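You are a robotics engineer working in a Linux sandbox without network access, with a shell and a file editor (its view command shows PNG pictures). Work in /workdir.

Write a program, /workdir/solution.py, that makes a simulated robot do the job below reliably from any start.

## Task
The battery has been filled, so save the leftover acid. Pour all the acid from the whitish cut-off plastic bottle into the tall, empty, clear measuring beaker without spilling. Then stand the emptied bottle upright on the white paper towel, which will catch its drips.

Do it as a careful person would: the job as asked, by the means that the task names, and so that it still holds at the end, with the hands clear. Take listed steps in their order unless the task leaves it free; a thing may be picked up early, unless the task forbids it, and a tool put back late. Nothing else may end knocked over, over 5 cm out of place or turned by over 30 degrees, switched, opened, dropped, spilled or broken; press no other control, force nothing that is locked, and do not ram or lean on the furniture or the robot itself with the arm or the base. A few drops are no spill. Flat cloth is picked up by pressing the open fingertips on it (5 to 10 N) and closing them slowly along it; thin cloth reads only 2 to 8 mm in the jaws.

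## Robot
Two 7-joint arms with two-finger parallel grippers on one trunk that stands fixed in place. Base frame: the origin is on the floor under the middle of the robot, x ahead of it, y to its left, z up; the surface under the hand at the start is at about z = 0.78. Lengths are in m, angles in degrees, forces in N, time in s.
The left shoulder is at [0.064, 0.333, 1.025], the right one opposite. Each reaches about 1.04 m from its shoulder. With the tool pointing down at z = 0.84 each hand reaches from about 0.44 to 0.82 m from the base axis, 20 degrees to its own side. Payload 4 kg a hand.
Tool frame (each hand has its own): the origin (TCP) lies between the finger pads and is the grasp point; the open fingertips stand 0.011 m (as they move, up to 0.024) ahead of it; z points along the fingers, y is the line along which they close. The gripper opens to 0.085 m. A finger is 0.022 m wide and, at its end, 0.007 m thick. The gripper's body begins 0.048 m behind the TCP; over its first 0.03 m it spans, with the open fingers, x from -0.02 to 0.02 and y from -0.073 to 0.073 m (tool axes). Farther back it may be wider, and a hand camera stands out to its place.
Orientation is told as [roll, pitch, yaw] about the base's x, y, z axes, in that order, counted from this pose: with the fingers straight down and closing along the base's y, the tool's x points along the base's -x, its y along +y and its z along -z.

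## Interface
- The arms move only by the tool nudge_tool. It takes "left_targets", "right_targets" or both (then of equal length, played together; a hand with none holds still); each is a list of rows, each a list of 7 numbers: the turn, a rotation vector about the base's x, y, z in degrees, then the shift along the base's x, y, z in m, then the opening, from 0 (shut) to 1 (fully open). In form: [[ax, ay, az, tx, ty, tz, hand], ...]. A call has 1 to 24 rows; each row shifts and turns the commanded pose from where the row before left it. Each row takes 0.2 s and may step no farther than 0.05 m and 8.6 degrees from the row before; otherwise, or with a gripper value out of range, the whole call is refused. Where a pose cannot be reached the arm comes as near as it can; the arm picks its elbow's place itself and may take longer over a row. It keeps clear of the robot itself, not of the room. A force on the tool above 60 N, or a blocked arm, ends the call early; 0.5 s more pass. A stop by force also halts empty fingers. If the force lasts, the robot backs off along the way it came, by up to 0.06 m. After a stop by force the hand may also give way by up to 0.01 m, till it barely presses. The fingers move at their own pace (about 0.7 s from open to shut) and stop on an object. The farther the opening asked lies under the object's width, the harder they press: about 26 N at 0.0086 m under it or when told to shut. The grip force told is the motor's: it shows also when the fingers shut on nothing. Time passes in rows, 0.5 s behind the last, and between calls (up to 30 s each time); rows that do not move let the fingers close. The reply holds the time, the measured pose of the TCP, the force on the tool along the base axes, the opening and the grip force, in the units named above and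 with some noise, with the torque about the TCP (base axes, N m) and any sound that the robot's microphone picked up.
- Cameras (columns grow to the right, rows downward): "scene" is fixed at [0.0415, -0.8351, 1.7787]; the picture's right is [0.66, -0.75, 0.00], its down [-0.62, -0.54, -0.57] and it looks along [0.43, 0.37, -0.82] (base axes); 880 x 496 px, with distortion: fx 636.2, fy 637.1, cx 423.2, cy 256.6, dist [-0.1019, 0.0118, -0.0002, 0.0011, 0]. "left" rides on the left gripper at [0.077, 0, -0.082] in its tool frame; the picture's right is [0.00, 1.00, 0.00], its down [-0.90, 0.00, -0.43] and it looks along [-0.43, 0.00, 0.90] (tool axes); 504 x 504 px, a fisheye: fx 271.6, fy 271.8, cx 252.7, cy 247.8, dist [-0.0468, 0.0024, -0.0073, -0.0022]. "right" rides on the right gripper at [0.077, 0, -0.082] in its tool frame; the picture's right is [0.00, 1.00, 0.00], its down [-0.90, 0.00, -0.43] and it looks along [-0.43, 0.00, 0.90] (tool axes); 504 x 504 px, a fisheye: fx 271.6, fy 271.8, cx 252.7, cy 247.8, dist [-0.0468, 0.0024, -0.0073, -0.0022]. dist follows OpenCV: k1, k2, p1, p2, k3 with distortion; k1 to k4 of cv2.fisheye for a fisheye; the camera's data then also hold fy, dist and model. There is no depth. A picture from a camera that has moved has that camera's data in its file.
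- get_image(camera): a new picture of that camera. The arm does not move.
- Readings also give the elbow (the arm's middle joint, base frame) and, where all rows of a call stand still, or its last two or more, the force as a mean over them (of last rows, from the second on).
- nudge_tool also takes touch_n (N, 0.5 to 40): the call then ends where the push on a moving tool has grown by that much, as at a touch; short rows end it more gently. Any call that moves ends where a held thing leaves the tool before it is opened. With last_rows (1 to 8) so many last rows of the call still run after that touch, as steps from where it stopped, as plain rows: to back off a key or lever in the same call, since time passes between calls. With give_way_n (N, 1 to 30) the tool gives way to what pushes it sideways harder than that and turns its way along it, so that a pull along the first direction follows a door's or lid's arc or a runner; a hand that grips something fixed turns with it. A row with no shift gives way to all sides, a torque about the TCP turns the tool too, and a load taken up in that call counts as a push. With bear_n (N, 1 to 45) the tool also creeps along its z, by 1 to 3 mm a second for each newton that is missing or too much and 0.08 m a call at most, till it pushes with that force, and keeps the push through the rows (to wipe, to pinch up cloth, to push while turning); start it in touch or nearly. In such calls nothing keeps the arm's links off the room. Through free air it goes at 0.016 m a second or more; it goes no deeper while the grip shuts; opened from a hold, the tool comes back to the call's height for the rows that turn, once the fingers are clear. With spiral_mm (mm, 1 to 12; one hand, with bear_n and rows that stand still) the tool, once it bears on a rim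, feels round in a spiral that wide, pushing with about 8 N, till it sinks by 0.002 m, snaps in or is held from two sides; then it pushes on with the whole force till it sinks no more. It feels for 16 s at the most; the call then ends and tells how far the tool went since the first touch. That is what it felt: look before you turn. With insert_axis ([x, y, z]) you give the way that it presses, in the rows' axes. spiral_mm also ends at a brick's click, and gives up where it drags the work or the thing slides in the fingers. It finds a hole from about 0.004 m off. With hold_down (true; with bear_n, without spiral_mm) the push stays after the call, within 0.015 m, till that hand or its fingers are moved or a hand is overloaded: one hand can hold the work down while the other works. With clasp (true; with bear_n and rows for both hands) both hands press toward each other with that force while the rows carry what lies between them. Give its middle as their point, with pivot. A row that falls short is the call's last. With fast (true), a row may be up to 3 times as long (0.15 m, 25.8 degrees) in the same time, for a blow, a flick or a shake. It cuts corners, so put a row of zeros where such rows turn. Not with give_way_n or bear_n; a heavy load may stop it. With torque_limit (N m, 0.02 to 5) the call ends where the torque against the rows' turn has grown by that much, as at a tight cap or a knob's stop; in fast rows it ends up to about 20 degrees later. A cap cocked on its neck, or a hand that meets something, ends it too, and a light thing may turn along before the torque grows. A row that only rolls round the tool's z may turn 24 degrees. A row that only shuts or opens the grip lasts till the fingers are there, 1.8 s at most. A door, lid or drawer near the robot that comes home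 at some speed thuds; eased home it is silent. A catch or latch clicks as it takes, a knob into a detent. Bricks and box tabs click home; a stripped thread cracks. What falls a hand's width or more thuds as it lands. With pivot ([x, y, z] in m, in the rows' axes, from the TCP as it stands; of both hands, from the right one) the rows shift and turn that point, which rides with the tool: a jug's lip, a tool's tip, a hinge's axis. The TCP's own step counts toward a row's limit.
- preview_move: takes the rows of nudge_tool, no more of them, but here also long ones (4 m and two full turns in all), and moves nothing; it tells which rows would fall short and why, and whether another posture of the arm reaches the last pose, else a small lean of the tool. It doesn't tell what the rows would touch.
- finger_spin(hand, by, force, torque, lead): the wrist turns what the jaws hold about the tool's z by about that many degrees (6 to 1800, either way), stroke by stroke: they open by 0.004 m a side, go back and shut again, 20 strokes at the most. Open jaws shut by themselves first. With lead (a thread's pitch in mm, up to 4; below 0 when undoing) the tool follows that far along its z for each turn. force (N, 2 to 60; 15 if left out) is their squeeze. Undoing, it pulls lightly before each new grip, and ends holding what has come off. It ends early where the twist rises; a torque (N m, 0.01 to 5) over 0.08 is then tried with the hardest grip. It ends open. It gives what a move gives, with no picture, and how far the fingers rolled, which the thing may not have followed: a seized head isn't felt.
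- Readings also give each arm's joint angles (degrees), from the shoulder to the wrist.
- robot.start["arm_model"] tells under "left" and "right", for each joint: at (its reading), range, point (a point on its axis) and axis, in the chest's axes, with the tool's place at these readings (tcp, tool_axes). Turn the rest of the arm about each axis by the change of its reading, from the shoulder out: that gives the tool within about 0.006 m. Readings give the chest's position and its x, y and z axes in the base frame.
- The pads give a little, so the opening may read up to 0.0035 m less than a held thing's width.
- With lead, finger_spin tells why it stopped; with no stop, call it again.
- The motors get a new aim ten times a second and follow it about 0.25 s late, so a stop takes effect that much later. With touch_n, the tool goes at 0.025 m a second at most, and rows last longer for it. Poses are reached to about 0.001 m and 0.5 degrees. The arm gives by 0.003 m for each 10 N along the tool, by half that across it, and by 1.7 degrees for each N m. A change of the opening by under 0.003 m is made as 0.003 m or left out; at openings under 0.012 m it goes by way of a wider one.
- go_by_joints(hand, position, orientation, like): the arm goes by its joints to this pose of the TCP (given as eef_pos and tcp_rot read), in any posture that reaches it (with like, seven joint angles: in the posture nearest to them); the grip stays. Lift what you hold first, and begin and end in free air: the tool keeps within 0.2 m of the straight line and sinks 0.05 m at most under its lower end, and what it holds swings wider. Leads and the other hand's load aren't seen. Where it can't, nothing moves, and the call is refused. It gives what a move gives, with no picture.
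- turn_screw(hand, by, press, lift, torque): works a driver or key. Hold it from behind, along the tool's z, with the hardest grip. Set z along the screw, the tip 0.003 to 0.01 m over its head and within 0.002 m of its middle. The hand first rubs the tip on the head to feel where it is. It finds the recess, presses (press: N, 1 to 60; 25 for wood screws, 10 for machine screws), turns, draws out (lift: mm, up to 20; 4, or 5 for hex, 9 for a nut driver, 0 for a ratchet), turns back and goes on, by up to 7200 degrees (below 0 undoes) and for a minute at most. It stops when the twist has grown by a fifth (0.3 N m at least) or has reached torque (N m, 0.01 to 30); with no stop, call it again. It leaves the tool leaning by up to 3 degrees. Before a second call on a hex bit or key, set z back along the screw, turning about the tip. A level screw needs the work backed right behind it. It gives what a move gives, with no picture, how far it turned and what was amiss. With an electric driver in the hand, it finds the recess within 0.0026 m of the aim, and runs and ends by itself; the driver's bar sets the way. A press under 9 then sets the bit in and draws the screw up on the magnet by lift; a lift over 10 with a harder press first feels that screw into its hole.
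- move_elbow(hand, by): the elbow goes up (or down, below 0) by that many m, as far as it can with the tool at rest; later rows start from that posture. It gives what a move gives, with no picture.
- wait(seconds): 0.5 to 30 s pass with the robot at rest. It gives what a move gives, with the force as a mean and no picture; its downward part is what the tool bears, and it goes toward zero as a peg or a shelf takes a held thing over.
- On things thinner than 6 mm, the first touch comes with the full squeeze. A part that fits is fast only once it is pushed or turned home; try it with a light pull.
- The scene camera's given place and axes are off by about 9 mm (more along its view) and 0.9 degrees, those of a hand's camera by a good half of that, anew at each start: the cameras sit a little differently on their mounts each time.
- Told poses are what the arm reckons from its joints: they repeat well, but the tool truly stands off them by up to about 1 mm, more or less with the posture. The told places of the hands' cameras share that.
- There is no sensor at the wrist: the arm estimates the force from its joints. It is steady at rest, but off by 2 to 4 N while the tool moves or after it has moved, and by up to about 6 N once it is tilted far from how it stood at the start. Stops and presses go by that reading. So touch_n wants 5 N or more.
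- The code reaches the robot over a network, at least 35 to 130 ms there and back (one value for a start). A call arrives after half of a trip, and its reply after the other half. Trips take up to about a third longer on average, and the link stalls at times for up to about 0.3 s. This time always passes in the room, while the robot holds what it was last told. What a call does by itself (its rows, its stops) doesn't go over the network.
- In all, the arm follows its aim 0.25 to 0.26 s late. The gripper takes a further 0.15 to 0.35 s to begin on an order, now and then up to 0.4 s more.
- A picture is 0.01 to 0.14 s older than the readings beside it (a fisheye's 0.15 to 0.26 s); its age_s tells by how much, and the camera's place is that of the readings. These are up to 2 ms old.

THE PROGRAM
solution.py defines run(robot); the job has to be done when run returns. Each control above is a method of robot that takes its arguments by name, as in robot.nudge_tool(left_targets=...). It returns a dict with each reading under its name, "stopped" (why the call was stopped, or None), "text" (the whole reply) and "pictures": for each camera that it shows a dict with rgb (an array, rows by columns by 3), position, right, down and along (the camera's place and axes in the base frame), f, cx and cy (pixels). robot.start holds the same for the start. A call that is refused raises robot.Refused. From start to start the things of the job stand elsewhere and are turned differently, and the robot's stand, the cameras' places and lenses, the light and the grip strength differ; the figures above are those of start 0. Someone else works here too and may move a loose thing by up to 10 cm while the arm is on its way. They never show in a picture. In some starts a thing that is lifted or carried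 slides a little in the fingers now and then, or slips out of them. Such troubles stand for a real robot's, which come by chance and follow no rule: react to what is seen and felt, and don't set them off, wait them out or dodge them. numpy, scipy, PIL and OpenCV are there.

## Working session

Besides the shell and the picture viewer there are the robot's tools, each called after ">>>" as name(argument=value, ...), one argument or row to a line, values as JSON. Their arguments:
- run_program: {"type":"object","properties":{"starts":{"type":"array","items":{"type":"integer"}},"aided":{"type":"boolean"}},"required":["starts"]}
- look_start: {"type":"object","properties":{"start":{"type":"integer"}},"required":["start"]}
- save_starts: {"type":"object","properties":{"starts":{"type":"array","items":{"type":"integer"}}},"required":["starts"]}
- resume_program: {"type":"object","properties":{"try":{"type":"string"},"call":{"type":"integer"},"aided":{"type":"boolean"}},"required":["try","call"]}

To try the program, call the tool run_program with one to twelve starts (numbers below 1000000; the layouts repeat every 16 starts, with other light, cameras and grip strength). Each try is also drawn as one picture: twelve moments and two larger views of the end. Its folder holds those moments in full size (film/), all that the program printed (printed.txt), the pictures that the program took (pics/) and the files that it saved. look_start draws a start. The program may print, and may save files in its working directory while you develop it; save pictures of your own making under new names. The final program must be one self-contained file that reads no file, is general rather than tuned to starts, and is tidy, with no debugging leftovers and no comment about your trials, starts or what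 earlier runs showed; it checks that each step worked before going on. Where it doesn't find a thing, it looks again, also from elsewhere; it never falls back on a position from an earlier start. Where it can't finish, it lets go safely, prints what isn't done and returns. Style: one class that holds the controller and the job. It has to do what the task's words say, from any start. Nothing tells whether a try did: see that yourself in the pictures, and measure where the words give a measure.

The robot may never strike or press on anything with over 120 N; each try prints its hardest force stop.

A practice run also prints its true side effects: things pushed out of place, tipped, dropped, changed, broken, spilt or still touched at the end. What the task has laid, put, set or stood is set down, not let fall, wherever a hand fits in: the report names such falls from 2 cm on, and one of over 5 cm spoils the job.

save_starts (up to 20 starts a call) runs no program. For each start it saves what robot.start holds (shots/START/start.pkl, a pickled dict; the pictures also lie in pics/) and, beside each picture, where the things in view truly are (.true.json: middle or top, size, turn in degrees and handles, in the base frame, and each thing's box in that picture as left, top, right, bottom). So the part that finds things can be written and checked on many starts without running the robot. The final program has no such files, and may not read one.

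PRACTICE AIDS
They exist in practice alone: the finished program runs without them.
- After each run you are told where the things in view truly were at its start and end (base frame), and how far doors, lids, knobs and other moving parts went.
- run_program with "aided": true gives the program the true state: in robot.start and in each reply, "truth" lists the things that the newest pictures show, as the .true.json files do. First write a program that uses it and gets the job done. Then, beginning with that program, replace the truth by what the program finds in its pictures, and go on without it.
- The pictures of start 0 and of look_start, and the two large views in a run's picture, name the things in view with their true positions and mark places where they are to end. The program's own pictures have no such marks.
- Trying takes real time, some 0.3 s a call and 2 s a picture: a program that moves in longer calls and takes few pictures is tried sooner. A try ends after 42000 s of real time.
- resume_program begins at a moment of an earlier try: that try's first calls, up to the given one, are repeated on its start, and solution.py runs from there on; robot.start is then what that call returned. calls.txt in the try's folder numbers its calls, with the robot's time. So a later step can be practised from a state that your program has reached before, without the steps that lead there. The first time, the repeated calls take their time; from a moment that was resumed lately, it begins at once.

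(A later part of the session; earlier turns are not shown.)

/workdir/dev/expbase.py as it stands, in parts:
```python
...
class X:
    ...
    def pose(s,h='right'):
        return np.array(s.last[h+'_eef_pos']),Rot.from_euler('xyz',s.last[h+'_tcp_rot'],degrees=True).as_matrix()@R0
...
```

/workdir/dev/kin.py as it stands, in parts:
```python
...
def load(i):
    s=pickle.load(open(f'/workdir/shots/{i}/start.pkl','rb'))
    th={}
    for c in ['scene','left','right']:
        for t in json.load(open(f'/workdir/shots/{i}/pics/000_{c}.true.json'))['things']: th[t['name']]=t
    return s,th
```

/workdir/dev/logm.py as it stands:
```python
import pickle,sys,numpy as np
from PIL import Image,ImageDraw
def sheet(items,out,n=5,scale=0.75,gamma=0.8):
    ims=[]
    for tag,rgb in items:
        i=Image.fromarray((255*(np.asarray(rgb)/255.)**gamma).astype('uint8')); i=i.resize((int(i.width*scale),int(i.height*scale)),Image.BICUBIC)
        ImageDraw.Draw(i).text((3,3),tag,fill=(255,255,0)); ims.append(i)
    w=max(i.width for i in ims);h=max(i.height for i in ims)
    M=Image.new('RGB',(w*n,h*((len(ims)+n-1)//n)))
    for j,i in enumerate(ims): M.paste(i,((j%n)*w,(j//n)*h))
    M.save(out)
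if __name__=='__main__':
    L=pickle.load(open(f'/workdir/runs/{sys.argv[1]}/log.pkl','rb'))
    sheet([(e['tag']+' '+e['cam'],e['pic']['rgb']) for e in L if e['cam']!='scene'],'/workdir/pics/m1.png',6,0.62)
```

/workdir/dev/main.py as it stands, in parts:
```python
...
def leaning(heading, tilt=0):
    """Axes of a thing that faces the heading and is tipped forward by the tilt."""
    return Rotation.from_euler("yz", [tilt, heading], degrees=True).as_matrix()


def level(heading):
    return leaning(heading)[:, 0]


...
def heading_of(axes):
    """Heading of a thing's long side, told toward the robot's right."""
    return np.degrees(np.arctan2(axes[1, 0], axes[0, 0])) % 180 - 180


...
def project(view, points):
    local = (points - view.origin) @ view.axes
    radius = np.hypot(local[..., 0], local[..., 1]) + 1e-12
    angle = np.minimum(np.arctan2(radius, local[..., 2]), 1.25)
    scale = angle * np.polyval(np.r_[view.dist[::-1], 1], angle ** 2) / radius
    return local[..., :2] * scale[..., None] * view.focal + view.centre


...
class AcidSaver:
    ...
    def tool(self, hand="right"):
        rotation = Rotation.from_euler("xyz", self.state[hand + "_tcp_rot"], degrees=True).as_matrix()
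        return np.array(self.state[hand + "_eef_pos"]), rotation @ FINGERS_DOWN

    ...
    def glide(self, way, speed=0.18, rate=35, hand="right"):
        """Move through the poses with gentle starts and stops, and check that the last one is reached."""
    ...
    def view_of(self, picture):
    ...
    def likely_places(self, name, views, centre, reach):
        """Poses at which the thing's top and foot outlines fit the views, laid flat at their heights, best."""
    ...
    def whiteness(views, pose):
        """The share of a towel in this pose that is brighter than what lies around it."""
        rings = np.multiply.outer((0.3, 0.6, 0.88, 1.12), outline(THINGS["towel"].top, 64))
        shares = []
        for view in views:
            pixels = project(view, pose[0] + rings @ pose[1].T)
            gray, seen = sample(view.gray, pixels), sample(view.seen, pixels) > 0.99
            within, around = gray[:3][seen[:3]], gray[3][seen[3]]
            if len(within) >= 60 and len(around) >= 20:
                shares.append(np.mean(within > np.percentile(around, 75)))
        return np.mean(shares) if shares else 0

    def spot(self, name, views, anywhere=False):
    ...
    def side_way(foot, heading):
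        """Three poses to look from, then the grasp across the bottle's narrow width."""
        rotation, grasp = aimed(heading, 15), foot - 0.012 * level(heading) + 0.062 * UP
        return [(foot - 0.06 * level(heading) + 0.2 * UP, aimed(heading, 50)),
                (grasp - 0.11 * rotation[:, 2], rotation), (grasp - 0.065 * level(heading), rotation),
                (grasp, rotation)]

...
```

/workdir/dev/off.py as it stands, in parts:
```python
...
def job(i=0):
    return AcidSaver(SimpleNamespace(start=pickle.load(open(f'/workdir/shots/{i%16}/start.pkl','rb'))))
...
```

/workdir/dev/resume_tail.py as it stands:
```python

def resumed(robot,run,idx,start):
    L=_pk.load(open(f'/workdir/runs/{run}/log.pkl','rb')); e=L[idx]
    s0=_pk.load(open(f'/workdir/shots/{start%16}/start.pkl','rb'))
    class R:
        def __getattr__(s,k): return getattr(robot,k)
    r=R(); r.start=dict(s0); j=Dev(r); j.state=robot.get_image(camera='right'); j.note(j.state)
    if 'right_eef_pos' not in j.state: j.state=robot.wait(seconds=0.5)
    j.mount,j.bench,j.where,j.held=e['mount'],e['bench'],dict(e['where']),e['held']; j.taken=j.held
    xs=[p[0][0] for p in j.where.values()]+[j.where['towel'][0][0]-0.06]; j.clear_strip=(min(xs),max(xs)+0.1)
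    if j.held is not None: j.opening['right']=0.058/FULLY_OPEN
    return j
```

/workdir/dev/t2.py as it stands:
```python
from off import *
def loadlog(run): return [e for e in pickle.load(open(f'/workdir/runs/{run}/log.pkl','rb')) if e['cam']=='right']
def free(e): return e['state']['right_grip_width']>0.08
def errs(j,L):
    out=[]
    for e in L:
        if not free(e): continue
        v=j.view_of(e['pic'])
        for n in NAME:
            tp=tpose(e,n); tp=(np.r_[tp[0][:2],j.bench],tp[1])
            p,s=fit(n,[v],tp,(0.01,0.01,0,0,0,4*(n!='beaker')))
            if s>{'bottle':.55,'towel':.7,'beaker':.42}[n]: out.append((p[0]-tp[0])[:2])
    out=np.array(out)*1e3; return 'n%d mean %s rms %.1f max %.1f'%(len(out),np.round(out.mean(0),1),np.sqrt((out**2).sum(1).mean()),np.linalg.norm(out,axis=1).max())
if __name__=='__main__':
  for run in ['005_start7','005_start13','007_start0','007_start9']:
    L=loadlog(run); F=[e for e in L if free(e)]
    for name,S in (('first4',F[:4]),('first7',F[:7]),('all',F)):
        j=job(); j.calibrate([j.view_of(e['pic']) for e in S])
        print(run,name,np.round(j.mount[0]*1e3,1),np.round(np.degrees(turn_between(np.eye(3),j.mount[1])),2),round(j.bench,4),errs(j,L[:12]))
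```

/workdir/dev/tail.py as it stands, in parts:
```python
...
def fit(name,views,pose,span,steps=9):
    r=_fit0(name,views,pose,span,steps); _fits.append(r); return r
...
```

>>> run_program(
  starts=[32,33,34,35,36,37,38,39,40,41],
)

```text
start 32: the program ran to its end; ended at 162 s after 92 calls; force stops 0; side effects: none; picture: runs/023_start32/film.png
truly, at the start (base frame, m): cut-off plastic bottle middle [0.315, -0.398, 0.843], turned -115.0 degrees; tall measuring beaker middle [0.448, -0.739, 0.84], turned 118.0 degrees; white paper towel middle [0.38, -0.13, 0.781], its own corners [[0.318, -0.065, 0.783], [0.318, -0.195, 0.784], [0.442, -0.195, 0.78], [0.442, -0.066, 0.782]], 100% lying open; white business card middle [0.568, -0.193, 0.78], turned 0.0 degrees
truly, at the end (base frame, m): cut-off plastic bottle middle [0.379, -0.127, 0.843], turned -60.0 degrees; tall measuring beaker middle [0.448, -0.739, 0.84], turned 118.0 degrees; white paper towel middle [0.38, -0.13, 0.781], its own corners [[0.318, -0.065, 0.783], [0.318, -0.195, 0.784], [0.442, -0.195, 0.78], [0.442, -0.065, 0.782]], 100% lying open; black meter lead middle [0.551, -0.822, 0.783]; voltmeter clip jaw middle [0.621, -0.68, 0.785], turned to -0.0 degrees (shut 0.0, open 27.0); voltmeter clip middle [0.622, -0.67, 0.785], turned 5.0 degrees; red test probe middle [0.639, -0.723, 0.788], turned -8.0 degrees; voltmeter dial middle [0.652, -0.81, 0.815], turned to 0.0 degrees (shut 0.0, open 55.0); red probe lead middle [0.553, -0.88, 0.782]; needle voltmeter middle [0.678, -0.81, 0.797], turned -90.0 degrees; wallet flap middle [0.636, 0.322, 0.795], turned to -0.0 degrees (shut 0.0, open 178.0); black wallet middle [0.636, 0.322, 0.788], turned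 -115.0 degrees; red flux brush middle [0.651, 0.446, 0.793], turned -37.0 degrees; tarnished steel ruler middle [0.618, -0.5, 0.781], turned -91.0 degrees; red flux brush middle [0.66, 0.473, 0.793], turned -36.0 degrees; clear water cup middle [0.695, -0.925, 0.823], turned -90.0 degrees
truly, parts that move: wallet flap turns from 0 (shut) to 178 (open) degrees: -0 at the start, -0 to -0 on the way, -0 at the end; voltmeter clip jaw turns from 0 (shut) to 27 (open) degrees: -0 at the start, -0 to -0 on the way, -0 at the end; wide syringe plunger slides from 0 (shut) to 42 (open) mm: -0 at the start, -0 to -0 on the way, -0 at the end; tweezers arm turns from 0 (shut) to 5 (open) degrees: -0 at the start, -0 to -0 on the way, -0 at the end; voltmeter dial turns from 0 (shut) to 55 (open) degrees: 0 at the start, 0 to 0 on the way, 0 at the end; fan switch turns from -12 (shut) to 12 (open) degrees: -12 at the start, -12 to -12 on the way, -12 at the end
cal [ 0.6 -1.9 -6.6] 0.7837 [3 bot 0.81/0.33 ] [3 tow 0.76/0.54 ] [3 bea 0.57/0.13 ] plan True grip 67.3/21.5N <7 SLID 0.77 [ 3.6 -3.8] -0.6> <8 SLID 0.80 [  2.2 -21. ] -1.3> Starting over: the bottle has slid too far in the fingers
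down z0.8676 plan True grip 67.6/22.5N <15 SLID 0.77 [ 3.9 -4. ] -0.4> plan [-98, 1] <18 SLID 0.81 [1.3 0.5] -2.9> stream False grip 67.6/16.7N grip 68.4/10.0N plan [-60, 0] [30 tow 0.49/0.37 d2] down z0.8477 [31 bot 0.57/0.31 d1] Done: the acid is in the beaker and the bottle stands on the towel.
t 154.2

start 33: the program ran to its end; ended at 113 s after 67 calls; force stops 0; side effects: none; picture: runs/023_start33/film.png
truly, at the start (base frame, m): cut-off plastic bottle middle [0.441, -0.401, 0.843], turned -80.0 degrees; tall measuring beaker middle [0.405, -0.596, 0.84], turned -117.0 degrees; white paper towel middle [0.38, -0.08, 0.781], its own corners [[0.318, -0.015, 0.783], [0.318, -0.145, 0.784], [0.442, -0.145, 0.78], [0.442, -0.016, 0.782]], 100% lying open; white business card middle [0.568, -0.143, 0.78], turned 0.0 degrees; blue T-handle wrench middle [0.664, -0.067, 0.786], turned -114.0 degrees; blue and yellow business card middle [0.568, -0.199, 0.78], turned 0.0 degrees; open motorcycle battery middle [0.711, -0.103, 0.824], turned -91.0 degrees; tarnished steel ruler middle [0.618, -0.45, 0.781], turned -91.0 degrees
truly, at the end (base frame, m): cut-off plastic bottle middle [0.379, -0.081, 0.843], turned -60.0 degrees; tall measuring beaker middle [0.405, -0.596, 0.84], turned -117.0 degrees; white paper towel middle [0.38, -0.08, 0.781], its own corners [[0.318, -0.015, 0.783], [0.318, -0.145, 0.784], [0.442, -0.145, 0.78], [0.442, -0.016, 0.782]], 100% lying open; voltmeter clip middle [0.622, -0.62, 0.785], turned 5.0 degrees; voltmeter clip jaw middle [0.621, -0.63, 0.785], turned to -0.0 degrees (shut 0.0, open 27.0); red test probe middle [0.639, -0.673, 0.788], turned -8.0 degrees; black meter lead middle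 [0.551, -0.772, 0.783]; tarnished steel ruler middle [0.618, -0.45, 0.781], turned -91.0 degrees; wallet flap middle [0.636, 0.372, 0.795], turned to -0.0 degrees (shut 0.0, open 178.0); black wallet middle [0.636, 0.372, 0.788], turned -115.0 degrees; voltmeter dial middle [0.652, -0.76, 0.815], turned to 0.0 degrees (shut 0.0, open 55.0); red flux brush middle [0.651, 0.496, 0.793], turned -37.0 degrees; red probe lead middle [0.553, -0.83, 0.782]; red flux brush middle [0.66, 0.523, 0.793], turned -36.0 degrees; needle voltmeter middle [0.678, -0.76, 0.797], turned -90.0 degrees; yellow glue tube middle [0.733, 0.346, 0.789], turned -105.0 degrees
truly, parts that move: wallet flap turns from 0 (shut) to 178 (open) degrees: -0 at the start, -0 to -0 on the way, -0 at the end; voltmeter clip jaw turns from 0 (shut) to 27 (open) degrees: -0 at the start, -0 to -0 on the way, -0 at the end; voltmeter dial turns from 0 (shut) to 55 (open) degrees: 0 at the start, 0 to 0 on the way, 0 at the end; wide syringe plunger slides from 0 (shut) to 42 (open) mm: -0 at the start, -0 to -0 on the way, -0 at the end; tweezers arm turns from 0 (shut) to 5 (open) degrees: -0 at the start, -0 to -0 on the way, -0 at the end
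cal [-0.   0.1  2.9] 0.7809 [3 bot 0.82/0.31 ] [3 tow 0.85/0.53 ] [3 bea 0.67/0.13 ] plan True grip 65.9/39.5N <7 SLID 0.78 [ 3.1 -1.9] -0.4> plan [-98, 1] <14 SLID 0.68 [1.4 3. ] -4.6> stream False grip 66.9/24.3N grip 67.6/12.9N plan [-60, 0] <18 SLID 0.66 [-6.8 16.8] -3.0> <20 SLID 0.66 [-1.3  5.7] -3.2> [22 tow 0.56/0.41 d2] down z0.8259 Done: the acid is in the beaker and the bottle stands on the towel.
t 107.0

start 34: the program ran to its end; ended at 161 s after 94 calls; force stops 0; side effects: none; picture: runs/023_start34/film.png
truly, at the start (base frame, m): cut-off plastic bottle middle [0.416, -0.447, 0.843], turned 25.0 degrees; tall measuring beaker middle [0.336, -0.674, 0.84], turned -48.0 degrees; white paper towel middle [0.38, -0.18, 0.781], its own corners [[0.318, -0.115, 0.783], [0.318, -0.245, 0.784], [0.442, -0.245, 0.78], [0.442, -0.116, 0.782]], 100% lying open; blue T-handle wrench middle [0.664, -0.167, 0.786], turned -114.0 degrees; white business card middle [0.568, -0.243, 0.78], turned 0.0 degrees
truly, at the end (base frame, m): cut-off plastic bottle middle [0.378, -0.179, 0.843], turned 108.0 degrees; tall measuring beaker middle [0.336, -0.674, 0.84], turned -48.0 degrees; white paper towel middle [0.38, -0.18, 0.781], its own corners [[0.318, -0.115, 0.783], [0.318, -0.245, 0.784], [0.442, -0.245, 0.78], [0.442, -0.116, 0.782]], 100% lying open; red flux brush middle [0.651, 0.396, 0.793], turned -37.0 degrees; wallet flap middle [0.636, 0.272, 0.795], turned to -0.0 degrees (shut 0.0, open 178.0); red flux brush middle [0.66, 0.423, 0.793], turned -36.0 degrees; black wallet middle [0.636, 0.272, 0.788], turned -115.0 degrees; voltmeter clip middle [0.622, -0.72, 0.785], turned 5.0 degrees; voltmeter clip jaw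 middle [0.621, -0.73, 0.785], turned to -0.0 degrees (shut 0.0, open 27.0); tarnished steel ruler middle [0.618, -0.55, 0.781], turned -91.0 degrees; black meter lead middle [0.551, -0.872, 0.783]; dark green tea tin middle [0.794, 0.391, 0.868], turned -90.0 degrees; red test probe middle [0.639, -0.773, 0.788], turned -8.0 degrees
truly, parts that move: wallet flap turns from 0 (shut) to 178 (open) degrees: -0 at the start, -0 to -0 on the way, -0 at the end; voltmeter clip jaw turns from 0 (shut) to 27 (open) degrees: -0 at the start, -0 to -0 on the way, -0 at the end; wide syringe plunger slides from 0 (shut) to 42 (open) mm: -0 at the start, -0 to -0 on the way, -0 at the end; tweezers arm turns from 0 (shut) to 5 (open) degrees: -0 at the start, -0 to -0 on the way, -0 at the end; thin syringe plunger slides from 0 (shut) to 57 (open) mm: -0 at the start, -0 to -0 on the way, -0 at the end; voltmeter dial turns from 0 (shut) to 55 (open) degrees: 0 at the start, 0 to 0 on the way, 0 at the end
cal [-3.8  1.   3.9] 0.7802 [3 bot 0.84/0.33 ] [3 tow 0.89/0.48 ] [3 bea 0.58/0.15 ] plan [-155, -95, 0.0] grip 68.0/36.5N <6 SLID 0.72 [-0.1 -4.4] -1.5> down z0.8852 plan True grip 66.6/33.2N <12 SLID 0.78 [ 3.  -2.4] 0.1> plan [-106, 1] stream False grip 67.3/28.0N grip 68.3/13.6N plan [-70, 0] [27 tow 0.44/0.46 LOST] down z0.8429 Done: the acid is in the beaker and the bottle stands on the towel.
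t 154.8

start 35: the program ran to its end; ended at 126 s after 77 calls; force stops 0; side effects: none; picture: runs/023_start35/film.png
truly, at the start (base frame, m): cut-off plastic bottle middle [0.486, -0.399, 0.843], turned 86.0 degrees; tall measuring beaker middle [0.467, -0.655, 0.84], turned -180.0 degrees; white paper towel middle [0.38, -0.13, 0.781], its own corners [[0.318, -0.065, 0.783], [0.318, -0.195, 0.784], [0.442, -0.195, 0.78], [0.442, -0.066, 0.782]], 100% lying open; white business card middle [0.568, -0.192, 0.78], turned 1.0 degrees; tarnished steel ruler middle [0.618, -0.5, 0.781], turned -91.0 degrees
truly, at the end (base frame, m): cut-off plastic bottle middle [0.377, -0.127, 0.843], turned 120.0 degrees; tall measuring beaker middle [0.467, -0.655, 0.84], turned -180.0 degrees; white paper towel middle [0.38, -0.13, 0.781], its own corners [[0.318, -0.065, 0.783], [0.318, -0.195, 0.784], [0.442, -0.195, 0.78], [0.442, -0.065, 0.782]], 100% lying open; voltmeter clip middle [0.622, -0.67, 0.785], turned 5.0 degrees; voltmeter clip jaw middle [0.621, -0.68, 0.785], turned to -0.0 degrees (shut 0.0, open 27.0); red test probe middle [0.639, -0.723, 0.788], turned -8.0 degrees; black meter lead middle [0.551, -0.822, 0.783]; tarnished steel ruler middle [0.618, -0.5, 0.781], turned -91.0 degrees; voltmeter dial middle [0.652, -0.81, 0.815], turned to 0.0 degrees (shut 0.0, open 55.0); wallet flap middle [0.636, 0.322, 0.795], turned to -0.0 degrees (shut 0.0, open 178.0); red probe lead middle [0.553, -0.88, 0.782]; needle voltmeter middle [0.678, -0.81, 0.797], turned -90.0 degrees; black wallet middle [0.636, 0.322, 0.788], turned -115.0 degrees; red flux brush middle [0.651, 0.446, 0.793], turned -37.0 degrees; bright steel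 ruler middle [0.698, -0.481, 0.78], turned 172.0 degrees; wide syringe plunger middle [0.701, -0.459, 0.788], slid to -0.0 (shut 0.0, open 0.042)
truly, parts that move: wallet flap turns from 0 (shut) to 178 (open) degrees: -0 at the start, -0 to -0 on the way, -0 at the end; voltmeter clip jaw turns from 0 (shut) to 27 (open) degrees: -0 at the start, -0 to -0 on the way, -0 at the end; wide syringe plunger slides from 0 (shut) to 42 (open) mm: -0 at the start, -0 to -0 on the way, -0 at the end; tweezers arm turns from 0 (shut) to 5 (open) degrees: -0 at the start, -0 to -0 on the way, -0 at the end; voltmeter dial turns from 0 (shut) to 55 (open) degrees: 0 at the start, 0 to 0 on the way, 0 at the end
cal [-3.9  2.9 10. ] 0.7798 [3 bot 0.69/0.31 ] [3 tow 0.88/0.47 ] [3 bea 0.56/0.14 ] plan True grip 67.2/30.7N plan [-98, 1] <15 SLID 0.65 [ 3.3 -1.4] -0.3> stream False grip 67.6/25.1N grip 68.4/12.7N plan [-60, 0] [22 tow 0.44/0.30 LOST] down z0.8424 Done: the acid is in the beaker and the bottle stands on the towel.
t 120.3

start 36: the program ran to its end; ended at 108 s after 64 calls; force stops 0; side effects: none; picture: runs/023_start36/film.png
truly, at the start (base frame, m): cut-off plastic bottle middle [0.299, -0.313, 0.843], turned -78.0 degrees; tall measuring beaker middle [0.467, -0.456, 0.84], turned -143.0 degrees; white paper towel middle [0.38, -0.13, 0.781], its own corners [[0.318, -0.065, 0.783], [0.318, -0.195, 0.784], [0.442, -0.195, 0.78], [0.442, -0.066, 0.782]], 100% lying open; blue T-handle wrench middle [0.664, -0.117, 0.786], turned -114.0 degrees; white business card middle [0.568, -0.192, 0.78], turned 1.0 degrees; open motorcycle battery middle [0.711, -0.152, 0.824], turned -91.0 degrees
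truly, at the end (base frame, m): cut-off plastic bottle middle [0.38, -0.13, 0.843], turned -70.0 degrees; tall measuring beaker middle [0.467, -0.456, 0.84], turned -143.0 degrees; white paper towel middle [0.38, -0.13, 0.781], its own corners [[0.318, -0.065, 0.783], [0.318, -0.195, 0.784], [0.442, -0.195, 0.78], [0.442, -0.066, 0.782]], 100% lying open; tarnished steel ruler middle [0.618, -0.5, 0.781], turned -91.0 degrees; blue and yellow business card middle [0.568, -0.248, 0.78], turned 1.0 degrees; wide syringe plunger middle [0.701, -0.459, 0.788], slid to -0.0 (shut 0.0, open 0.042); bright steel ruler middle [0.698, -0.481, 0.78], turned 172.0 degrees; wide syringe middle [0.733, -0.461, 0.787], turned -4.0 degrees; wallet flap middle [0.636, 0.322, 0.795], turned to -0.0 degrees (shut 0.0, open 178.0); red precision screwdriver middle [0.753, -0.42, 0.787], turned -158.0 degrees; white business card middle [0.568, -0.192, 0.78], turned 1.0 degrees; black wallet middle [0.636, 0.322, 0.788], turned -115.0 degrees; voltmeter clip middle [0.622, -0.67, 0.785], turned 5.0 degrees; red flux brush middle [0.651, 0.446, 0.793], turned -37.0 degrees; voltmeter clip jaw middle [0.621, -0.68, 0.785], turned to -0.0 degrees (shut 0.0, open 27.0); chrome tweezers middle [0.753, -0.486, 0.785], turned 0.0 degrees
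truly, parts that move: wallet flap turns from 0 (shut) to 178 (open) degrees: -0 at the start, -0 to -0 on the way, -0 at the end; voltmeter clip jaw turns from 0 (shut) to 27 (open) degrees: -0 at the start, -0 to -0 on the way, -0 at the end; wide syringe plunger slides from 0 (shut) to 42 (open) mm: -0 at the start, -0 to -0 on the way, -0 at the end; tweezers arm turns from 0 (shut) to 5 (open) degrees: -0 at the start, -0 to -0 on the way, -0 at the end
cal [4.  3.4 0.1] 0.7791 [3 bot 0.81/0.19 ] [3 tow 0.81/0.62 ] [3 bea 0.56/0.13 ] plan True grip 67.7/27.4N plan [-74, 1] stream False grip 68.0/20.1N grip 68.7/9.7N plan [-70, 0] [22 tow 0.45/0.39 d0] down z0.8416 Done: the acid is in the beaker and the bottle stands on the towel.
t 102.8

start 37: the program ran to its end; ended at 223 s after 144 calls; force stops 0; side effects: none; picture: runs/023_start37/film.png
truly, at the start (base frame, m): cut-off plastic bottle middle [0.362, -0.454, 0.843], turned 74.0 degrees; tall measuring beaker middle [0.33, -0.628, 0.84], turned -21.0 degrees; white paper towel middle [0.38, -0.18, 0.781], its own corners [[0.318, -0.115, 0.783], [0.318, -0.245, 0.784], [0.442, -0.245, 0.78], [0.442, -0.116, 0.782]], 100% lying open; blue and yellow business card middle [0.568, -0.299, 0.78], turned 0.0 degrees; tarnished steel ruler middle [0.618, -0.55, 0.781], turned -91.0 degrees; blue T-handle wrench middle [0.664, -0.167, 0.786], turned -114.0 degrees; white business card middle [0.568, -0.243, 0.78], turned 0.0 degrees
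truly, at the end (base frame, m): cut-off plastic bottle middle [0.381, -0.18, 0.843], turned 110.0 degrees; tall measuring beaker middle [0.33, -0.628, 0.84], turned -21.0 degrees; white paper towel middle [0.38, -0.18, 0.781], its own corners [[0.318, -0.115, 0.783], [0.318, -0.245, 0.784], [0.442, -0.245, 0.78], [0.442, -0.116, 0.782]], 100% lying open; red flux brush middle [0.651, 0.396, 0.793], turned -37.0 degrees; wallet flap middle [0.636, 0.272, 0.795], turned to -0.0 degrees (shut 0.0, open 178.0); red flux brush middle [0.66, 0.423, 0.793], turned -36.0 degrees; black wallet middle [0.636, 0.272, 0.788], turned -115.0 degrees; tarnished steel ruler middle [0.618, -0.55, 0.781], turned -91.0 degrees; dark green tea tin middle [0.794, 0.391, 0.868], turned -90.0 degrees; voltmeter clip middle [0.622, -0.72, 0.785], turned 5.0 degrees; voltmeter clip jaw middle [0.621, -0.73, 0.785], turned to -0.0 degrees (shut 0.0, open 27.0)
truly, parts that move: wallet flap turns from 0 (shut) to 178 (open) degrees: -0 at the start, -0 to -0 on the way, -0 at the end; voltmeter clip jaw turns from 0 (shut) to 27 (open) degrees: -0 at the start, -0 to -0 on the way, -0 at the end; wide syringe plunger slides from 0 (shut) to 42 (open) mm: -0 at the start, -0 to -0 on the way, -0 at the end; tweezers arm turns from 0 (shut) to 5 (open) degrees: -0 at the start, -0 to -0 on the way, -0 at the end
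cal [ 1.7 -3.4  4.4] 0.7804 [3 bot 0.86/0.37 ] [3 tow 0.89/0.46 ] [3 bea 0.63/0.17 ] plan True grip 67.1/23.5N <8 SLID 0.84 [ 2.2 -1.8] 0.4> plan [-106, 1] <9 SLID 0.91 [  4.8 -15.2] -16.2> Starting over: the bottle has slid too far in the fingers
down z0.8709 plan [-107, -95, 0.0] [13 bea 0.36/0.45 d1] grip 68.4/27.2N down z0.8851 plan True grip 67.1/24.2N plan [-106, 1] <26 SLID 0.83 [ 2.  -1.7] 0.5> stream False grip 66.8/27.5N grip 68.0/15.4N plan [-70, 0] <32 SLID 0.85 [ 22.6 -16.5] 0.7> Starting over: the bottle has slid too far in the fingers
down z0.8584 plan True grip 68.4/9.1N plan [-70, 0] <41 SLID 0.74 [-1.3 -1.4] -1.7> [45 tow 0.49/0.33 d2] down z0.8447 Done: the acid is in the beaker and the bottle stands on the towel.
t 217.8

start 38: the program ran to its end; ended at 117 s after 66 calls; force stops 0; side effects: none; picture: runs/023_start38/film.png
truly, at the start (base frame, m): cut-off plastic bottle middle [0.35, -0.428, 0.843], turned 102.0 degrees; tall measuring beaker middle [0.395, -0.558, 0.84], turned 59.0 degrees; white paper towel middle [0.38, -0.13, 0.781], its own corners [[0.318, -0.065, 0.783], [0.318, -0.195, 0.784], [0.442, -0.195, 0.78], [0.442, -0.066, 0.782]], 100% lying open; tarnished steel ruler middle [0.618, -0.5, 0.781], turned -91.0 degrees; white business card middle [0.568, -0.192, 0.78], turned 1.0 degrees
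truly, at the end (base frame, m): cut-off plastic bottle middle [0.381, -0.129, 0.843], turned 110.0 degrees; tall measuring beaker middle [0.395, -0.558, 0.84], turned 59.0 degrees; white paper towel middle [0.38, -0.13, 0.781], its own corners [[0.318, -0.065, 0.783], [0.318, -0.195, 0.784], [0.442, -0.195, 0.78], [0.442, -0.065, 0.782]], 100% lying open; tarnished steel ruler middle [0.618, -0.5, 0.781], turned -91.0 degrees; voltmeter clip middle [0.622, -0.67, 0.785], turned 5.0 degrees; wallet flap middle [0.636, 0.322, 0.795], turned to -0.0 degrees (shut 0.0, open 178.0); voltmeter clip jaw middle [0.621, -0.68, 0.785], turned to -0.0 degrees (shut 0.0, open 27.0); black wallet middle [0.636, 0.322, 0.788], turned -115.0 degrees; red flux brush middle [0.651, 0.446, 0.793], turned -37.0 degrees; red flux brush middle [0.66, 0.473, 0.793], turned -36.0 degrees; red test probe middle [0.639, -0.723, 0.788], turned -8.0 degrees; wide syringe plunger middle [0.701, -0.459, 0.788], slid to -0.0 (shut 0.0, open 0.042); bright steel ruler middle [0.698, -0.481, 0.78], turned 172.0 degrees; dark green tea tin middle [0.794, 0.441, 0.868], turned -90.0 degrees; black meter lead middle [0.551, -0.822, 0.783]; wide syringe middle [0.733, -0.461, 0.787], turned -4.0 degrees
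truly, parts that move: wallet flap turns from 0 (shut) to 178 (open) degrees: -0 at the start, -0 to -0 on the way, -0 at the end; voltmeter clip jaw turns from 0 (shut) to 27 (open) degrees: -0 at the start, -0 to -0 on the way, -0 at the end; wide syringe plunger slides from 0 (shut) to 42 (open) mm: -0 at the start, -0 to -0 on the way, -0 at the end; tweezers arm turns from 0 (shut) to 5 (open) degrees: -0 at the start, -0 to -0 on the way, -0 at the end
cal [2.8 0.8 8.7] 0.7795 [3 bot 0.87/0.37 ] [3 tow 0.88/0.46 ] [3 bea 0.60/0.18 ] plan True grip 67.6/28.0N plan [-98, 1] <11 SLID 0.81 [ 3.8 -1.2] -3.2> stream False grip 68.0/18.3N grip 68.8/9.7N plan [-70, 0] <18 SLID 0.71 [-1.7  4. ] -0.8> [22 tow 0.54/0.33 d2] down z0.8414 [23 bot 0.57/0.30 d3] Done: the acid is in the beaker and the bottle stands on the towel.
t 111.9

start 39: the program ran to its end; ended at 185 s after 101 calls; force stops 0; side effects: none; picture: runs/023_start39/film.png
truly, at the start (base frame, m): cut-off plastic bottle middle [0.295, -0.271, 0.843], turned 176.0 degrees; tall measuring beaker middle [0.242, -0.451, 0.84], turned 134.0 degrees; white paper towel middle [0.33, -0.08, 0.781], its own corners [[0.268, -0.015, 0.783], [0.268, -0.145, 0.784], [0.392, -0.145, 0.78], [0.392, -0.016, 0.782]], 100% lying open; white business card middle [0.518, -0.143, 0.78], turned 0.0 degrees; open motorcycle battery middle [0.661, -0.103, 0.824], turned -91.0 degrees; blue T-handle wrench middle [0.614, -0.067, 0.786], turned -114.0 degrees; blue and yellow business card middle [0.518, -0.199, 0.78], turned 0.0 degrees
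truly, at the end (base frame, m): cut-off plastic bottle middle [0.329, -0.076, 0.843], turned 133.0 degrees; tall measuring beaker middle [0.242, -0.451, 0.84], turned 134.0 degrees; white paper towel middle [0.33, -0.08, 0.781], its own corners [[0.267, -0.015, 0.783], [0.268, -0.145, 0.784], [0.392, -0.145, 0.78], [0.391, -0.015, 0.782]], 100% lying open; wallet flap middle [0.586, 0.372, 0.795], turned to -0.0 degrees (shut 0.0, open 178.0); black wallet middle [0.586, 0.372, 0.788], turned -115.0 degrees; red flux brush middle [0.601, 0.496, 0.793], turned -37.0 degrees; dark green tea tin middle [0.744, 0.491, 0.868], turned -90.0 degrees; yellow glue tube middle [0.683, 0.346, 0.789], turned -105.0 degrees; red flux brush middle [0.61, 0.523, 0.793], turned -36.0 degrees; black-lead clip middle [0.702, 0.326, 0.785], turned 102.0 degrees; black-lead clip jaw middle [0.712, 0.326, 0.785], turned to -0.0 degrees (shut 0.0, open 27.0); red-lead clip middle [0.723, 0.326, 0.785], turned 113.0 degrees; tarnished steel ruler middle [0.568, -0.45, 0.781], turned -91.0 degrees; broken polystyrene block middle [0.789, 0.482, 0.848], turned -100.0 degrees; red-lead clip jaw middle [0.733, 0.329, 0.785], turned to -0.0 degrees (shut 0.0, open 27.0)
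truly, parts that move: wallet flap turns from 0 (shut) to 178 (open) degrees: -0 at the start, -0 to -0 on the way, -0 at the end; black-lead clip jaw turns from 0 (shut) to 27 (open) degrees: -0 at the start, -0 to -0 on the way, -0 at the end; red-lead clip jaw turns from 0 (shut) to 27 (open) degrees: -0 at the start, -0 to -0 on the way, -0 at the end; wide syringe plunger slides from 0 (shut) to 42 (open) mm: -0 at the start, -0 to -0 on the way, -0 at the end; voltmeter clip jaw turns from 0 (shut) to 27 (open) degrees: -0 at the start, -0 to -0 on the way, -0 at the end; voltmeter dial turns from 0 (shut) to 55 (open) degrees: 0 at the start, 0 to 0 on the way, 0 at the end; fan switch turns from -12 (shut) to 12 (open) degrees: -12 at the start, -12 to -12 on the way, -12 at the end; tweezers arm turns from 0 (shut) to 5 (open) degrees: -0 at the start, -0 to -0 on the way, -0 at the end
cal [-1.7  0.5 -1.6] 0.7792 [3 bot 0.75/0.41 ] [3 tow 0.00/0.68 LOST] [3 bea 0.58/0.15 ] [3 tow 0.00/0.57 LOST] cal [-2.1  0.  -1.8] 0.7794 [4 tow 0.00/0.55 LOST] [4 tow 0.00/0.57 LOST] cal [-2.   0.1 -1.8] 0.7795 [5 tow 0.00/0.51 LOST] [5 tow 0.00/0.58 LOST] cal [-1.7  0.1 -1.5] 0.7795 plan [-2, -85, 0.0] grip 67.9/24.1N down z0.8844 plan True grip 67.1/22.1N plan [-106, 1] <19 SLID 0.83 [ 3.3 -1. ] -0.3> stream False grip 66.7/25.0N grip 67.9/13.3N plan [-50, 0] down z0.8415 Done: the acid is in the beaker and the bottle stands on the towel.
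t 179.2

start 40: the program ran to its end; ended at 111 s after 64 calls; force stops 0; side effects: none; picture: runs/023_start40/film.png
truly, at the start (base frame, m): cut-off plastic bottle middle [0.483, -0.317, 0.843], turned 95.0 degrees; tall measuring beaker middle [0.494, -0.518, 0.84], turned -15.0 degrees; white paper towel middle [0.43, -0.08, 0.781], its own corners [[0.368, -0.015, 0.783], [0.368, -0.145, 0.784], [0.492, -0.145, 0.78], [0.492, -0.016, 0.782]], 100% lying open; white business card middle [0.618, -0.143, 0.78], turned 0.0 degrees; blue and yellow business card middle [0.618, -0.199, 0.78], turned 0.0 degrees
truly, at the end (base frame, m): cut-off plastic bottle middle [0.426, -0.08, 0.843], turned 120.0 degrees; tall measuring beaker middle [0.494, -0.518, 0.84], turned -15.0 degrees; white paper towel middle [0.43, -0.08, 0.781], its own corners [[0.368, -0.015, 0.783], [0.368, -0.145, 0.784], [0.492, -0.145, 0.78], [0.492, -0.015, 0.782]], 100% lying open; tarnished steel ruler middle [0.668, -0.45, 0.781], turned -91.0 degrees; voltmeter clip middle [0.672, -0.62, 0.785], turned 5.0 degrees; voltmeter clip jaw middle [0.671, -0.63, 0.785], turned to -0.0 degrees (shut 0.0, open 27.0); red test probe middle [0.689, -0.673, 0.788], turned -8.0 degrees; wide syringe plunger middle [0.75, -0.409, 0.788], slid to -0.0 (shut 0.0, open 0.042); bright steel ruler middle [0.748, -0.431, 0.78], turned 172.0 degrees; wide syringe middle [0.783, -0.411, 0.787], turned -4.0 degrees; wallet flap middle [0.686, 0.372, 0.795], turned to -0.0 degrees (shut 0.0, open 178.0); black meter lead middle [0.601, -0.772, 0.783]; black wallet middle [0.686, 0.372, 0.788], turned -115.0 degrees; voltmeter dial middle [0.702, -0.76, 0.815], turned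 to 0.0 degrees (shut 0.0, open 55.0); red precision screwdriver middle [0.803, -0.37, 0.787], turned -158.0 degrees; chrome tweezers middle [0.803, -0.437, 0.785], turned 0.0 degrees
truly, parts that move: wallet flap turns from 0 (shut) to 178 (open) degrees: -0 at the start, -0 to -0 on the way, -0 at the end; voltmeter clip jaw turns from 0 (shut) to 27 (open) degrees: -0 at the start, -0 to -0 on the way, -0 at the end; wide syringe plunger slides from 0 (shut) to 42 (open) mm: -0 at the start, -0 to -0 on the way, -0 at the end; tweezers arm turns from 0 (shut) to 5 (open) degrees: -0 at the start, -0 to -0 on the way, -0 at the end; voltmeter dial turns from 0 (shut) to 55 (open) degrees: 0 at the start, 0 to 0 on the way, 0 at the end
cal [ 2.4  0.5 -1.5] 0.7783 [3 bot 0.71/0.20 ] [3 tow 0.68/0.45 ] [3 bea 0.61/0.22 ] plan True grip 67.2/36.7N <7 SLID 0.80 [3.6 0.2] -0.3> plan [-82, 1] stream False grip 67.5/29.9N grip 68.3/15.0N plan [-60, 0] [22 tow 0.54/0.41 d2] down z0.8409 Done: the acid is in the beaker and the bottle stands on the towel.
t 105.0

start 41: the program ran to its end; ended at 199 s after 106 calls; force stops 0; side effects: none; picture: runs/023_start41/film.png
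truly, at the start (base frame, m): cut-off plastic bottle middle [0.519, -0.337, 0.843], turned 140.0 degrees; tall measuring beaker middle [0.518, -0.596, 0.84], turned 18.0 degrees; white paper towel middle [0.43, -0.13, 0.781], its own corners [[0.368, -0.065, 0.783], [0.368, -0.195, 0.784], [0.492, -0.195, 0.78], [0.492, -0.066, 0.782]], 100% lying open; white business card middle [0.618, -0.193, 0.78], turned 0.0 degrees
truly, at the end (base frame, m): cut-off plastic bottle middle [0.43, -0.125, 0.843], turned 120.0 degrees; tall measuring beaker middle [0.518, -0.596, 0.84], turned 18.0 degrees; white paper towel middle [0.43, -0.13, 0.781], its own corners [[0.368, -0.065, 0.783], [0.368, -0.195, 0.784], [0.492, -0.195, 0.78], [0.492, -0.066, 0.782]], 100% lying open; tarnished steel ruler middle [0.668, -0.5, 0.781], turned -91.0 degrees; voltmeter clip middle [0.672, -0.67, 0.785], turned 5.0 degrees; voltmeter clip jaw middle [0.671, -0.68, 0.785], turned to -0.0 degrees (shut 0.0, open 27.0); red test probe middle [0.689, -0.723, 0.788], turned -8.0 degrees; bright steel ruler middle [0.748, -0.481, 0.78], turned 172.0 degrees; wide syringe plunger middle [0.75, -0.459, 0.788], slid to -0.0 (shut 0.0, open 0.042); black meter lead middle [0.601, -0.822, 0.783]; voltmeter dial middle [0.702, -0.81, 0.815], turned to 0.0 degrees (shut 0.0, open 55.0); wide syringe middle [0.783, -0.461, 0.787], turned -4.0 degrees; wallet flap middle [0.686, 0.322, 0.795], turned to -0.0 degrees (shut 0.0, open 178.0); black wallet middle [0.686, 0.322, 0.788], turned -115.0 degrees; chrome tweezers middle [0.803, -0.487, 0.785], turned 0.0 degrees; tweezers arm middle [0.808, -0.493, 0.785], turned to -0.0 degrees (shut 0.0, open 5.0)
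truly, parts that move: wallet flap turns from 0 (shut) to 178 (open) degrees: -0 at the start, -0 to -0 on the way, -0 at the end; voltmeter clip jaw turns from 0 (shut) to 27 (open) degrees: -0 at the start, -0 to -0 on the way, -0 at the end; voltmeter dial turns from 0 (shut) to 55 (open) degrees: 0 at the start, 0 to 0 on the way, 0 at the end; wide syringe plunger slides from 0 (shut) to 42 (open) mm: -0 at the start, -0 to -0 on the way, -0 at the end; tweezers arm turns from 0 (shut) to 5 (open) degrees: -0 at the start, -0 to -0 on the way, -0 at the end
cal [ 0.2  8.1 -2.4] 0.7796 [3 bot 0.64/0.24 ] [3 tow 0.00/0.61 LOST] [3 bea 0.55/0.18 ] [3 tow 0.00/0.49 LOST] cal [ 0.   7.5 -2. ] 0.7793 [4 tow 0.00/0.47 LOST] [4 tow 0.00/0.49 LOST] cal [ 0.1  7.8 -2.1] 0.7799 [5 tow 0.00/0.42 LOST] [5 tow 0.00/0.47 LOST] cal [ 0.1  7.8 -2. ] 0.7798 plan [-41, -85, 0.0] grip 68.7/34.0N <10 SLID 0.76 [-0.7 -3.6] -1.3> down z0.8854 plan True grip 67.3/33.3N <15 SLID 0.79 [ 3.2 -1.4] -0.2> plan [-90, 1] stream False grip 67.6/26.1N grip 68.7/12.9N plan [-60, 0] <28 SLID 0.57 [-3.6  4.5] -2.8> down z0.8401 Starting over: the bottle is not seen standing on the towel
Done: the acid is in the beaker and the bottle stands on the towel.
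t 191.3
```

```bash
cd /workdir/dev; cat > chk.py <<'EOF'
import pickle,sys,glob,numpy as np
from logm import sheet
it=[]
for d in sorted(glob.glob(f'/workdir/runs/{sys.argv[1]}_*')):
    L=pickle.load(open(d+'/log.pkl','rb'))
    k=max((e for e in L if e['held'] is not None),key=lambda e:(-round(e['state']['right_tcp_rot'][1]/8),e['state']['time_s']))
    it+=[(d[-7:]+' '+k['tag'],k['pic']['rgb'][20:360,82:422]),(d[-7:]+' end',L[-1]['pic']['rgb'][60:400,82:422])]
sheet(it,'/workdir/pics/m1.png',6,0.72,0.7)
EOF
python3 chk.py 023
```

```text
(no output)
```

View /workdir/pics/m1.png

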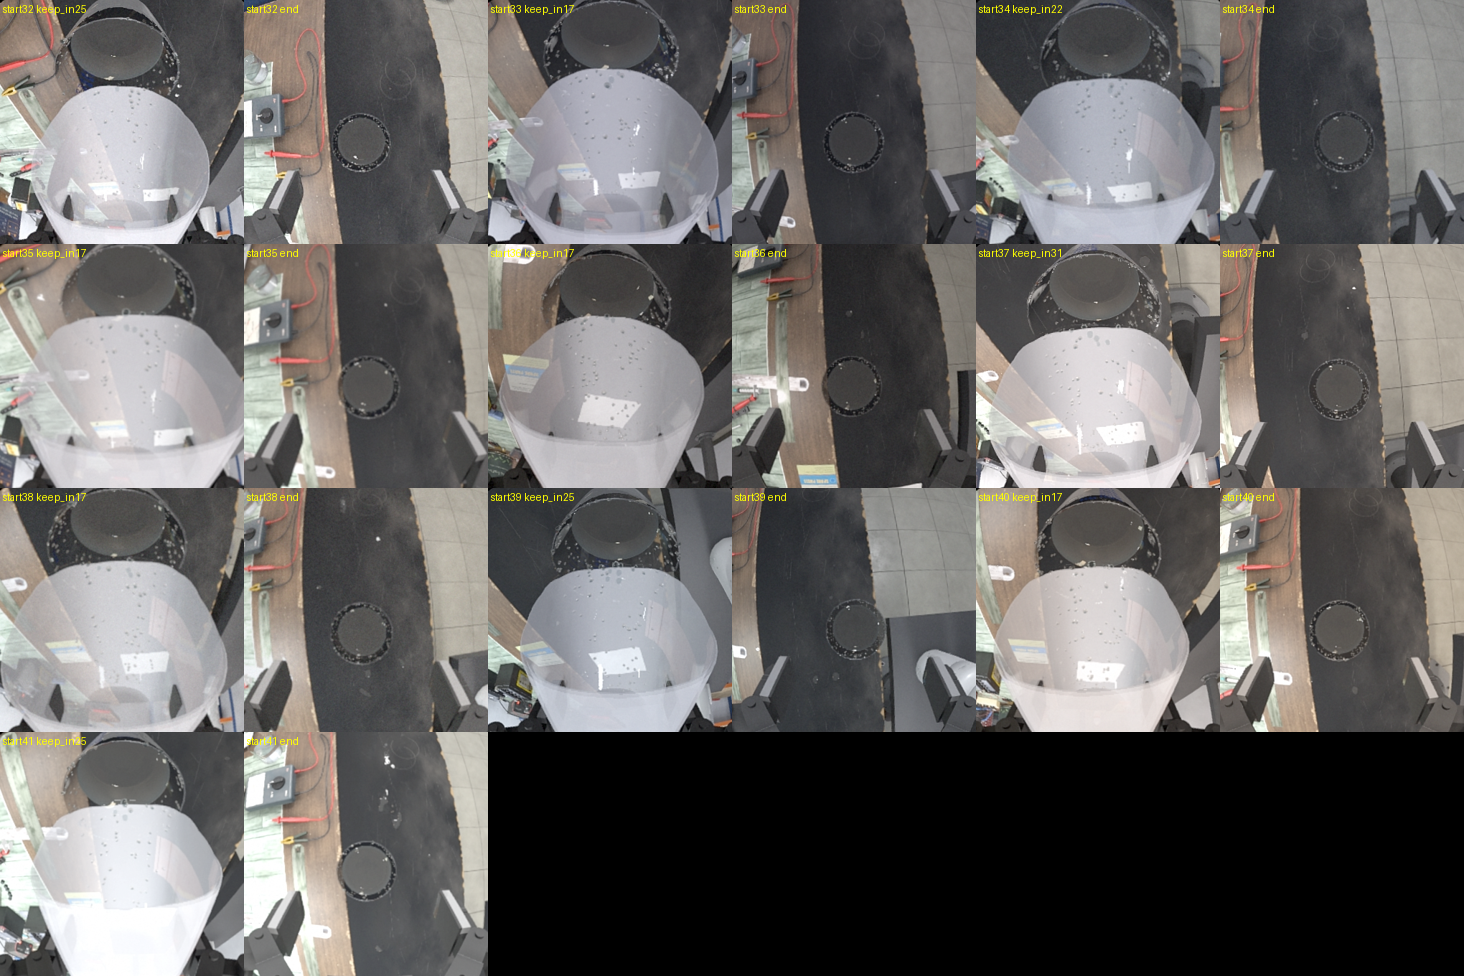

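```bash
cd /workdir/dev; cat > t16.py <<'EOF'
from t2 import *
from logm import sheet
it=[]
for r,tw in (('023_start39',(0.33,-0.08)),('023_start41',(0.43,-0.13))):
    L=loadlog(r); j=job(); j.mount=L[7]['mount']; j.bench=L[7]['bench']
    V=[j.view_of(e['pic']) for e in L[1:7]]; tp=np.r_[tw,j.bench],leaning(0)
    for ch in (V[:3],V[:1],V[5:]):
        p,s=fit('towel',ch,tp,(0.008,0.008,0,0,0,8))
        pl=j.likely_places('towel',ch,(0.42,-0.42),(0.28,0.5))
        print(r,len(ch),'true fit %.2f white %.2f'%(s,j.whiteness(ch,p)),np.round(p[0]-tp[0],3),[ '%.0f'%(1e3*np.linalg.norm(q[0]-tp[0])) for q in pl])
    it+=[(r+e['tag'],e['pic']['rgb']) for e in L[0:4]]
sheet(it,'/workdir/pics/m1.png',4,0.72,0.8)
EOF
python3 t16.py
```

```text
023_start39 3 true fit 0.68 white 0.93 [ 0. -0.  0.] ['553', '1', '765', '536', '522', '152']
023_start39 1 true fit 0.91 white 1.00 [-0.001 -0.     0.   ] ['1', '553', '404', '371', '227', '760']
023_start39 1 true fit 0.89 white 1.00 [-0.  0.  0.] ['1', '358', '551', '370', '227', '339']
023_start41 3 true fit 0.61 white 0.94 [ 0.001 -0.002  0.   ] ['5', '523', '461', '561', '681', '424']
023_start41 1 true fit 0.84 white 1.00 [ 0.    -0.002  0.   ] ['2', '314', '200', '300', '226', '221']
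023_start41 1 true fit 0.86 white 1.00 [ 0.001 -0.     0.   ] ['2', '548', '524', '226', '17', '202']
```

View /workdir/pics/m1.png

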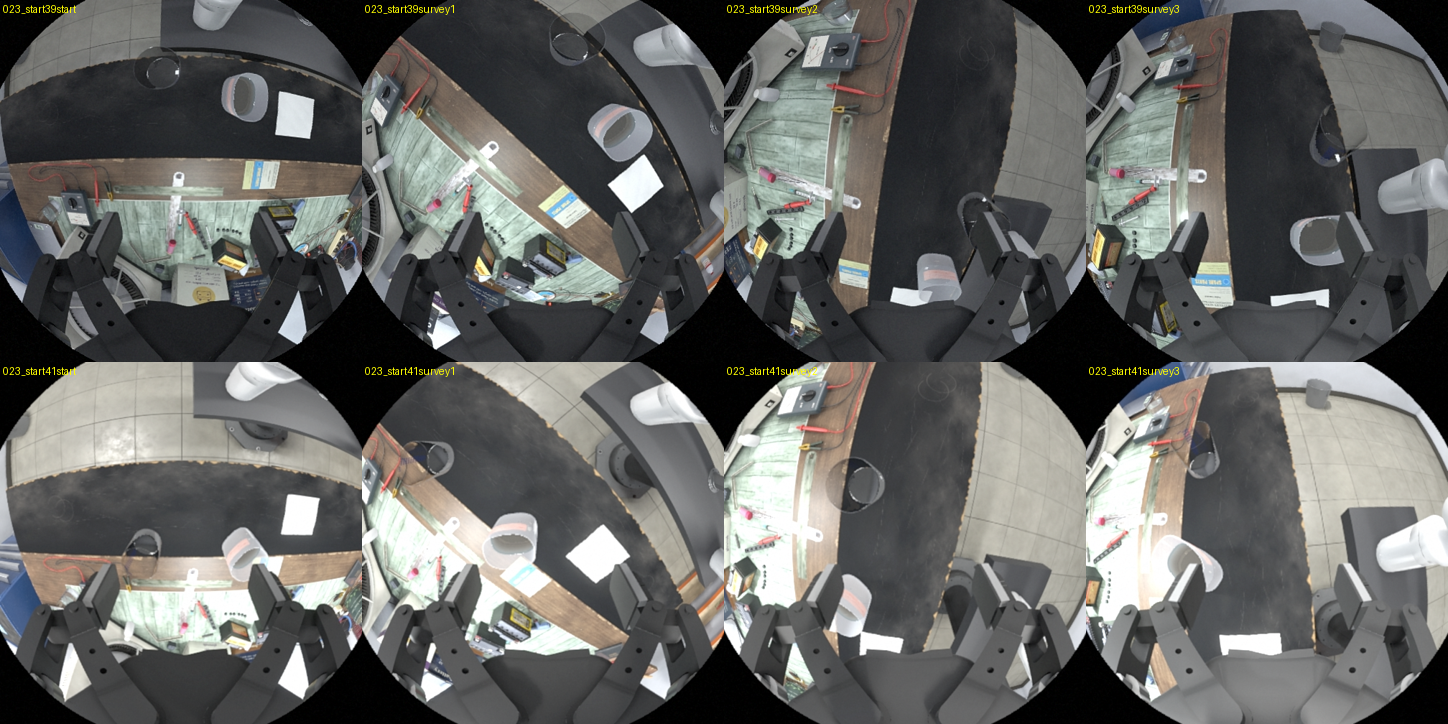

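```bash
cd /workdir/dev; python3 - <<'EOF'
s=open('main.py').read()
s=s.replace('''        """The share of a towel in this pose that is brighter than what lies around it."""''','''        """The share of a towel in this pose that is brighter than its surroundings, in the view that shows most."""''')
s=s.replace('''        shares = []
        for view in views:
            pixels = project(view, pose[0] + rings''','''        shares = [(0, 0)]
        for view in views:
            pixels = project(view, pose[0] + rings''')
s=s.replace('''                shares.append(np.mean(within > np.percentile(around, 75)))
        return np.mean(shares) if shares else 0
''','''                shares.append((len(within), np.mean(within > np.percentile(around, 75))))
        return max(shares)[1]
''')
open('main.py','w').write(s)
EOF
sed -n 1,24p ../runs/023_start36/calls.txt | tr '\n' ';'
cat > exp1.py <<'EOF'

def bt(robot):
    r=robot.get_image(camera='right'); return [ (t['centre'],t.get('yaw')) for t in r.get('truth') or [] if 'bottle' in t['name']][0]
def run(robot):
    j=resumed(robot,'023_start36',6,36)
    foot,heading=j.where['bottle'][0],heading_of(j.where['bottle'][1]); g=j.side_way(foot,heading)[-1]
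    for d in (0,0.004,0.008,0.012,0.016,0.02,0.024):
        j.glide([(g[0]+d*level(heading),g[1])],0.05); c,y=bt(robot)
        print(d,'tcp along from true centre %.1f'%(1e3*(j.tool()[0]-c)@level(heading)),c,y,j.state['right_contact_force'])
EOF
cat main.py tail.py resume_tail.py exp1.py > ../solution.py
```

```text
1 3.0 s nudge_tool;2 5.4 s go_by_joints;3 6.7 s nudge_tool;4 6.8 s get_image;5 9.6 s nudge_tool;6 9.7 s get_image;7 12.2 s nudge_tool;8 12.3 s get_image;9 18.0 s preview_move;10 19.9 s nudge_tool;11 20.0 s get_image;12 22.9 s nudge_tool;13 23.0 s get_image;14 25.1 s nudge_tool;15 25.2 s get_image;16 28.5 s nudge_tool;17 29.6 s nudge_tool;18 30.9 s nudge_tool;19 32.5 s nudge_tool;20 32.5 s get_image;21 34.4 s nudge_tool;22 34.4 s get_image;23 35.3 s preview_move;24 38.5 s nudge_tool;
```

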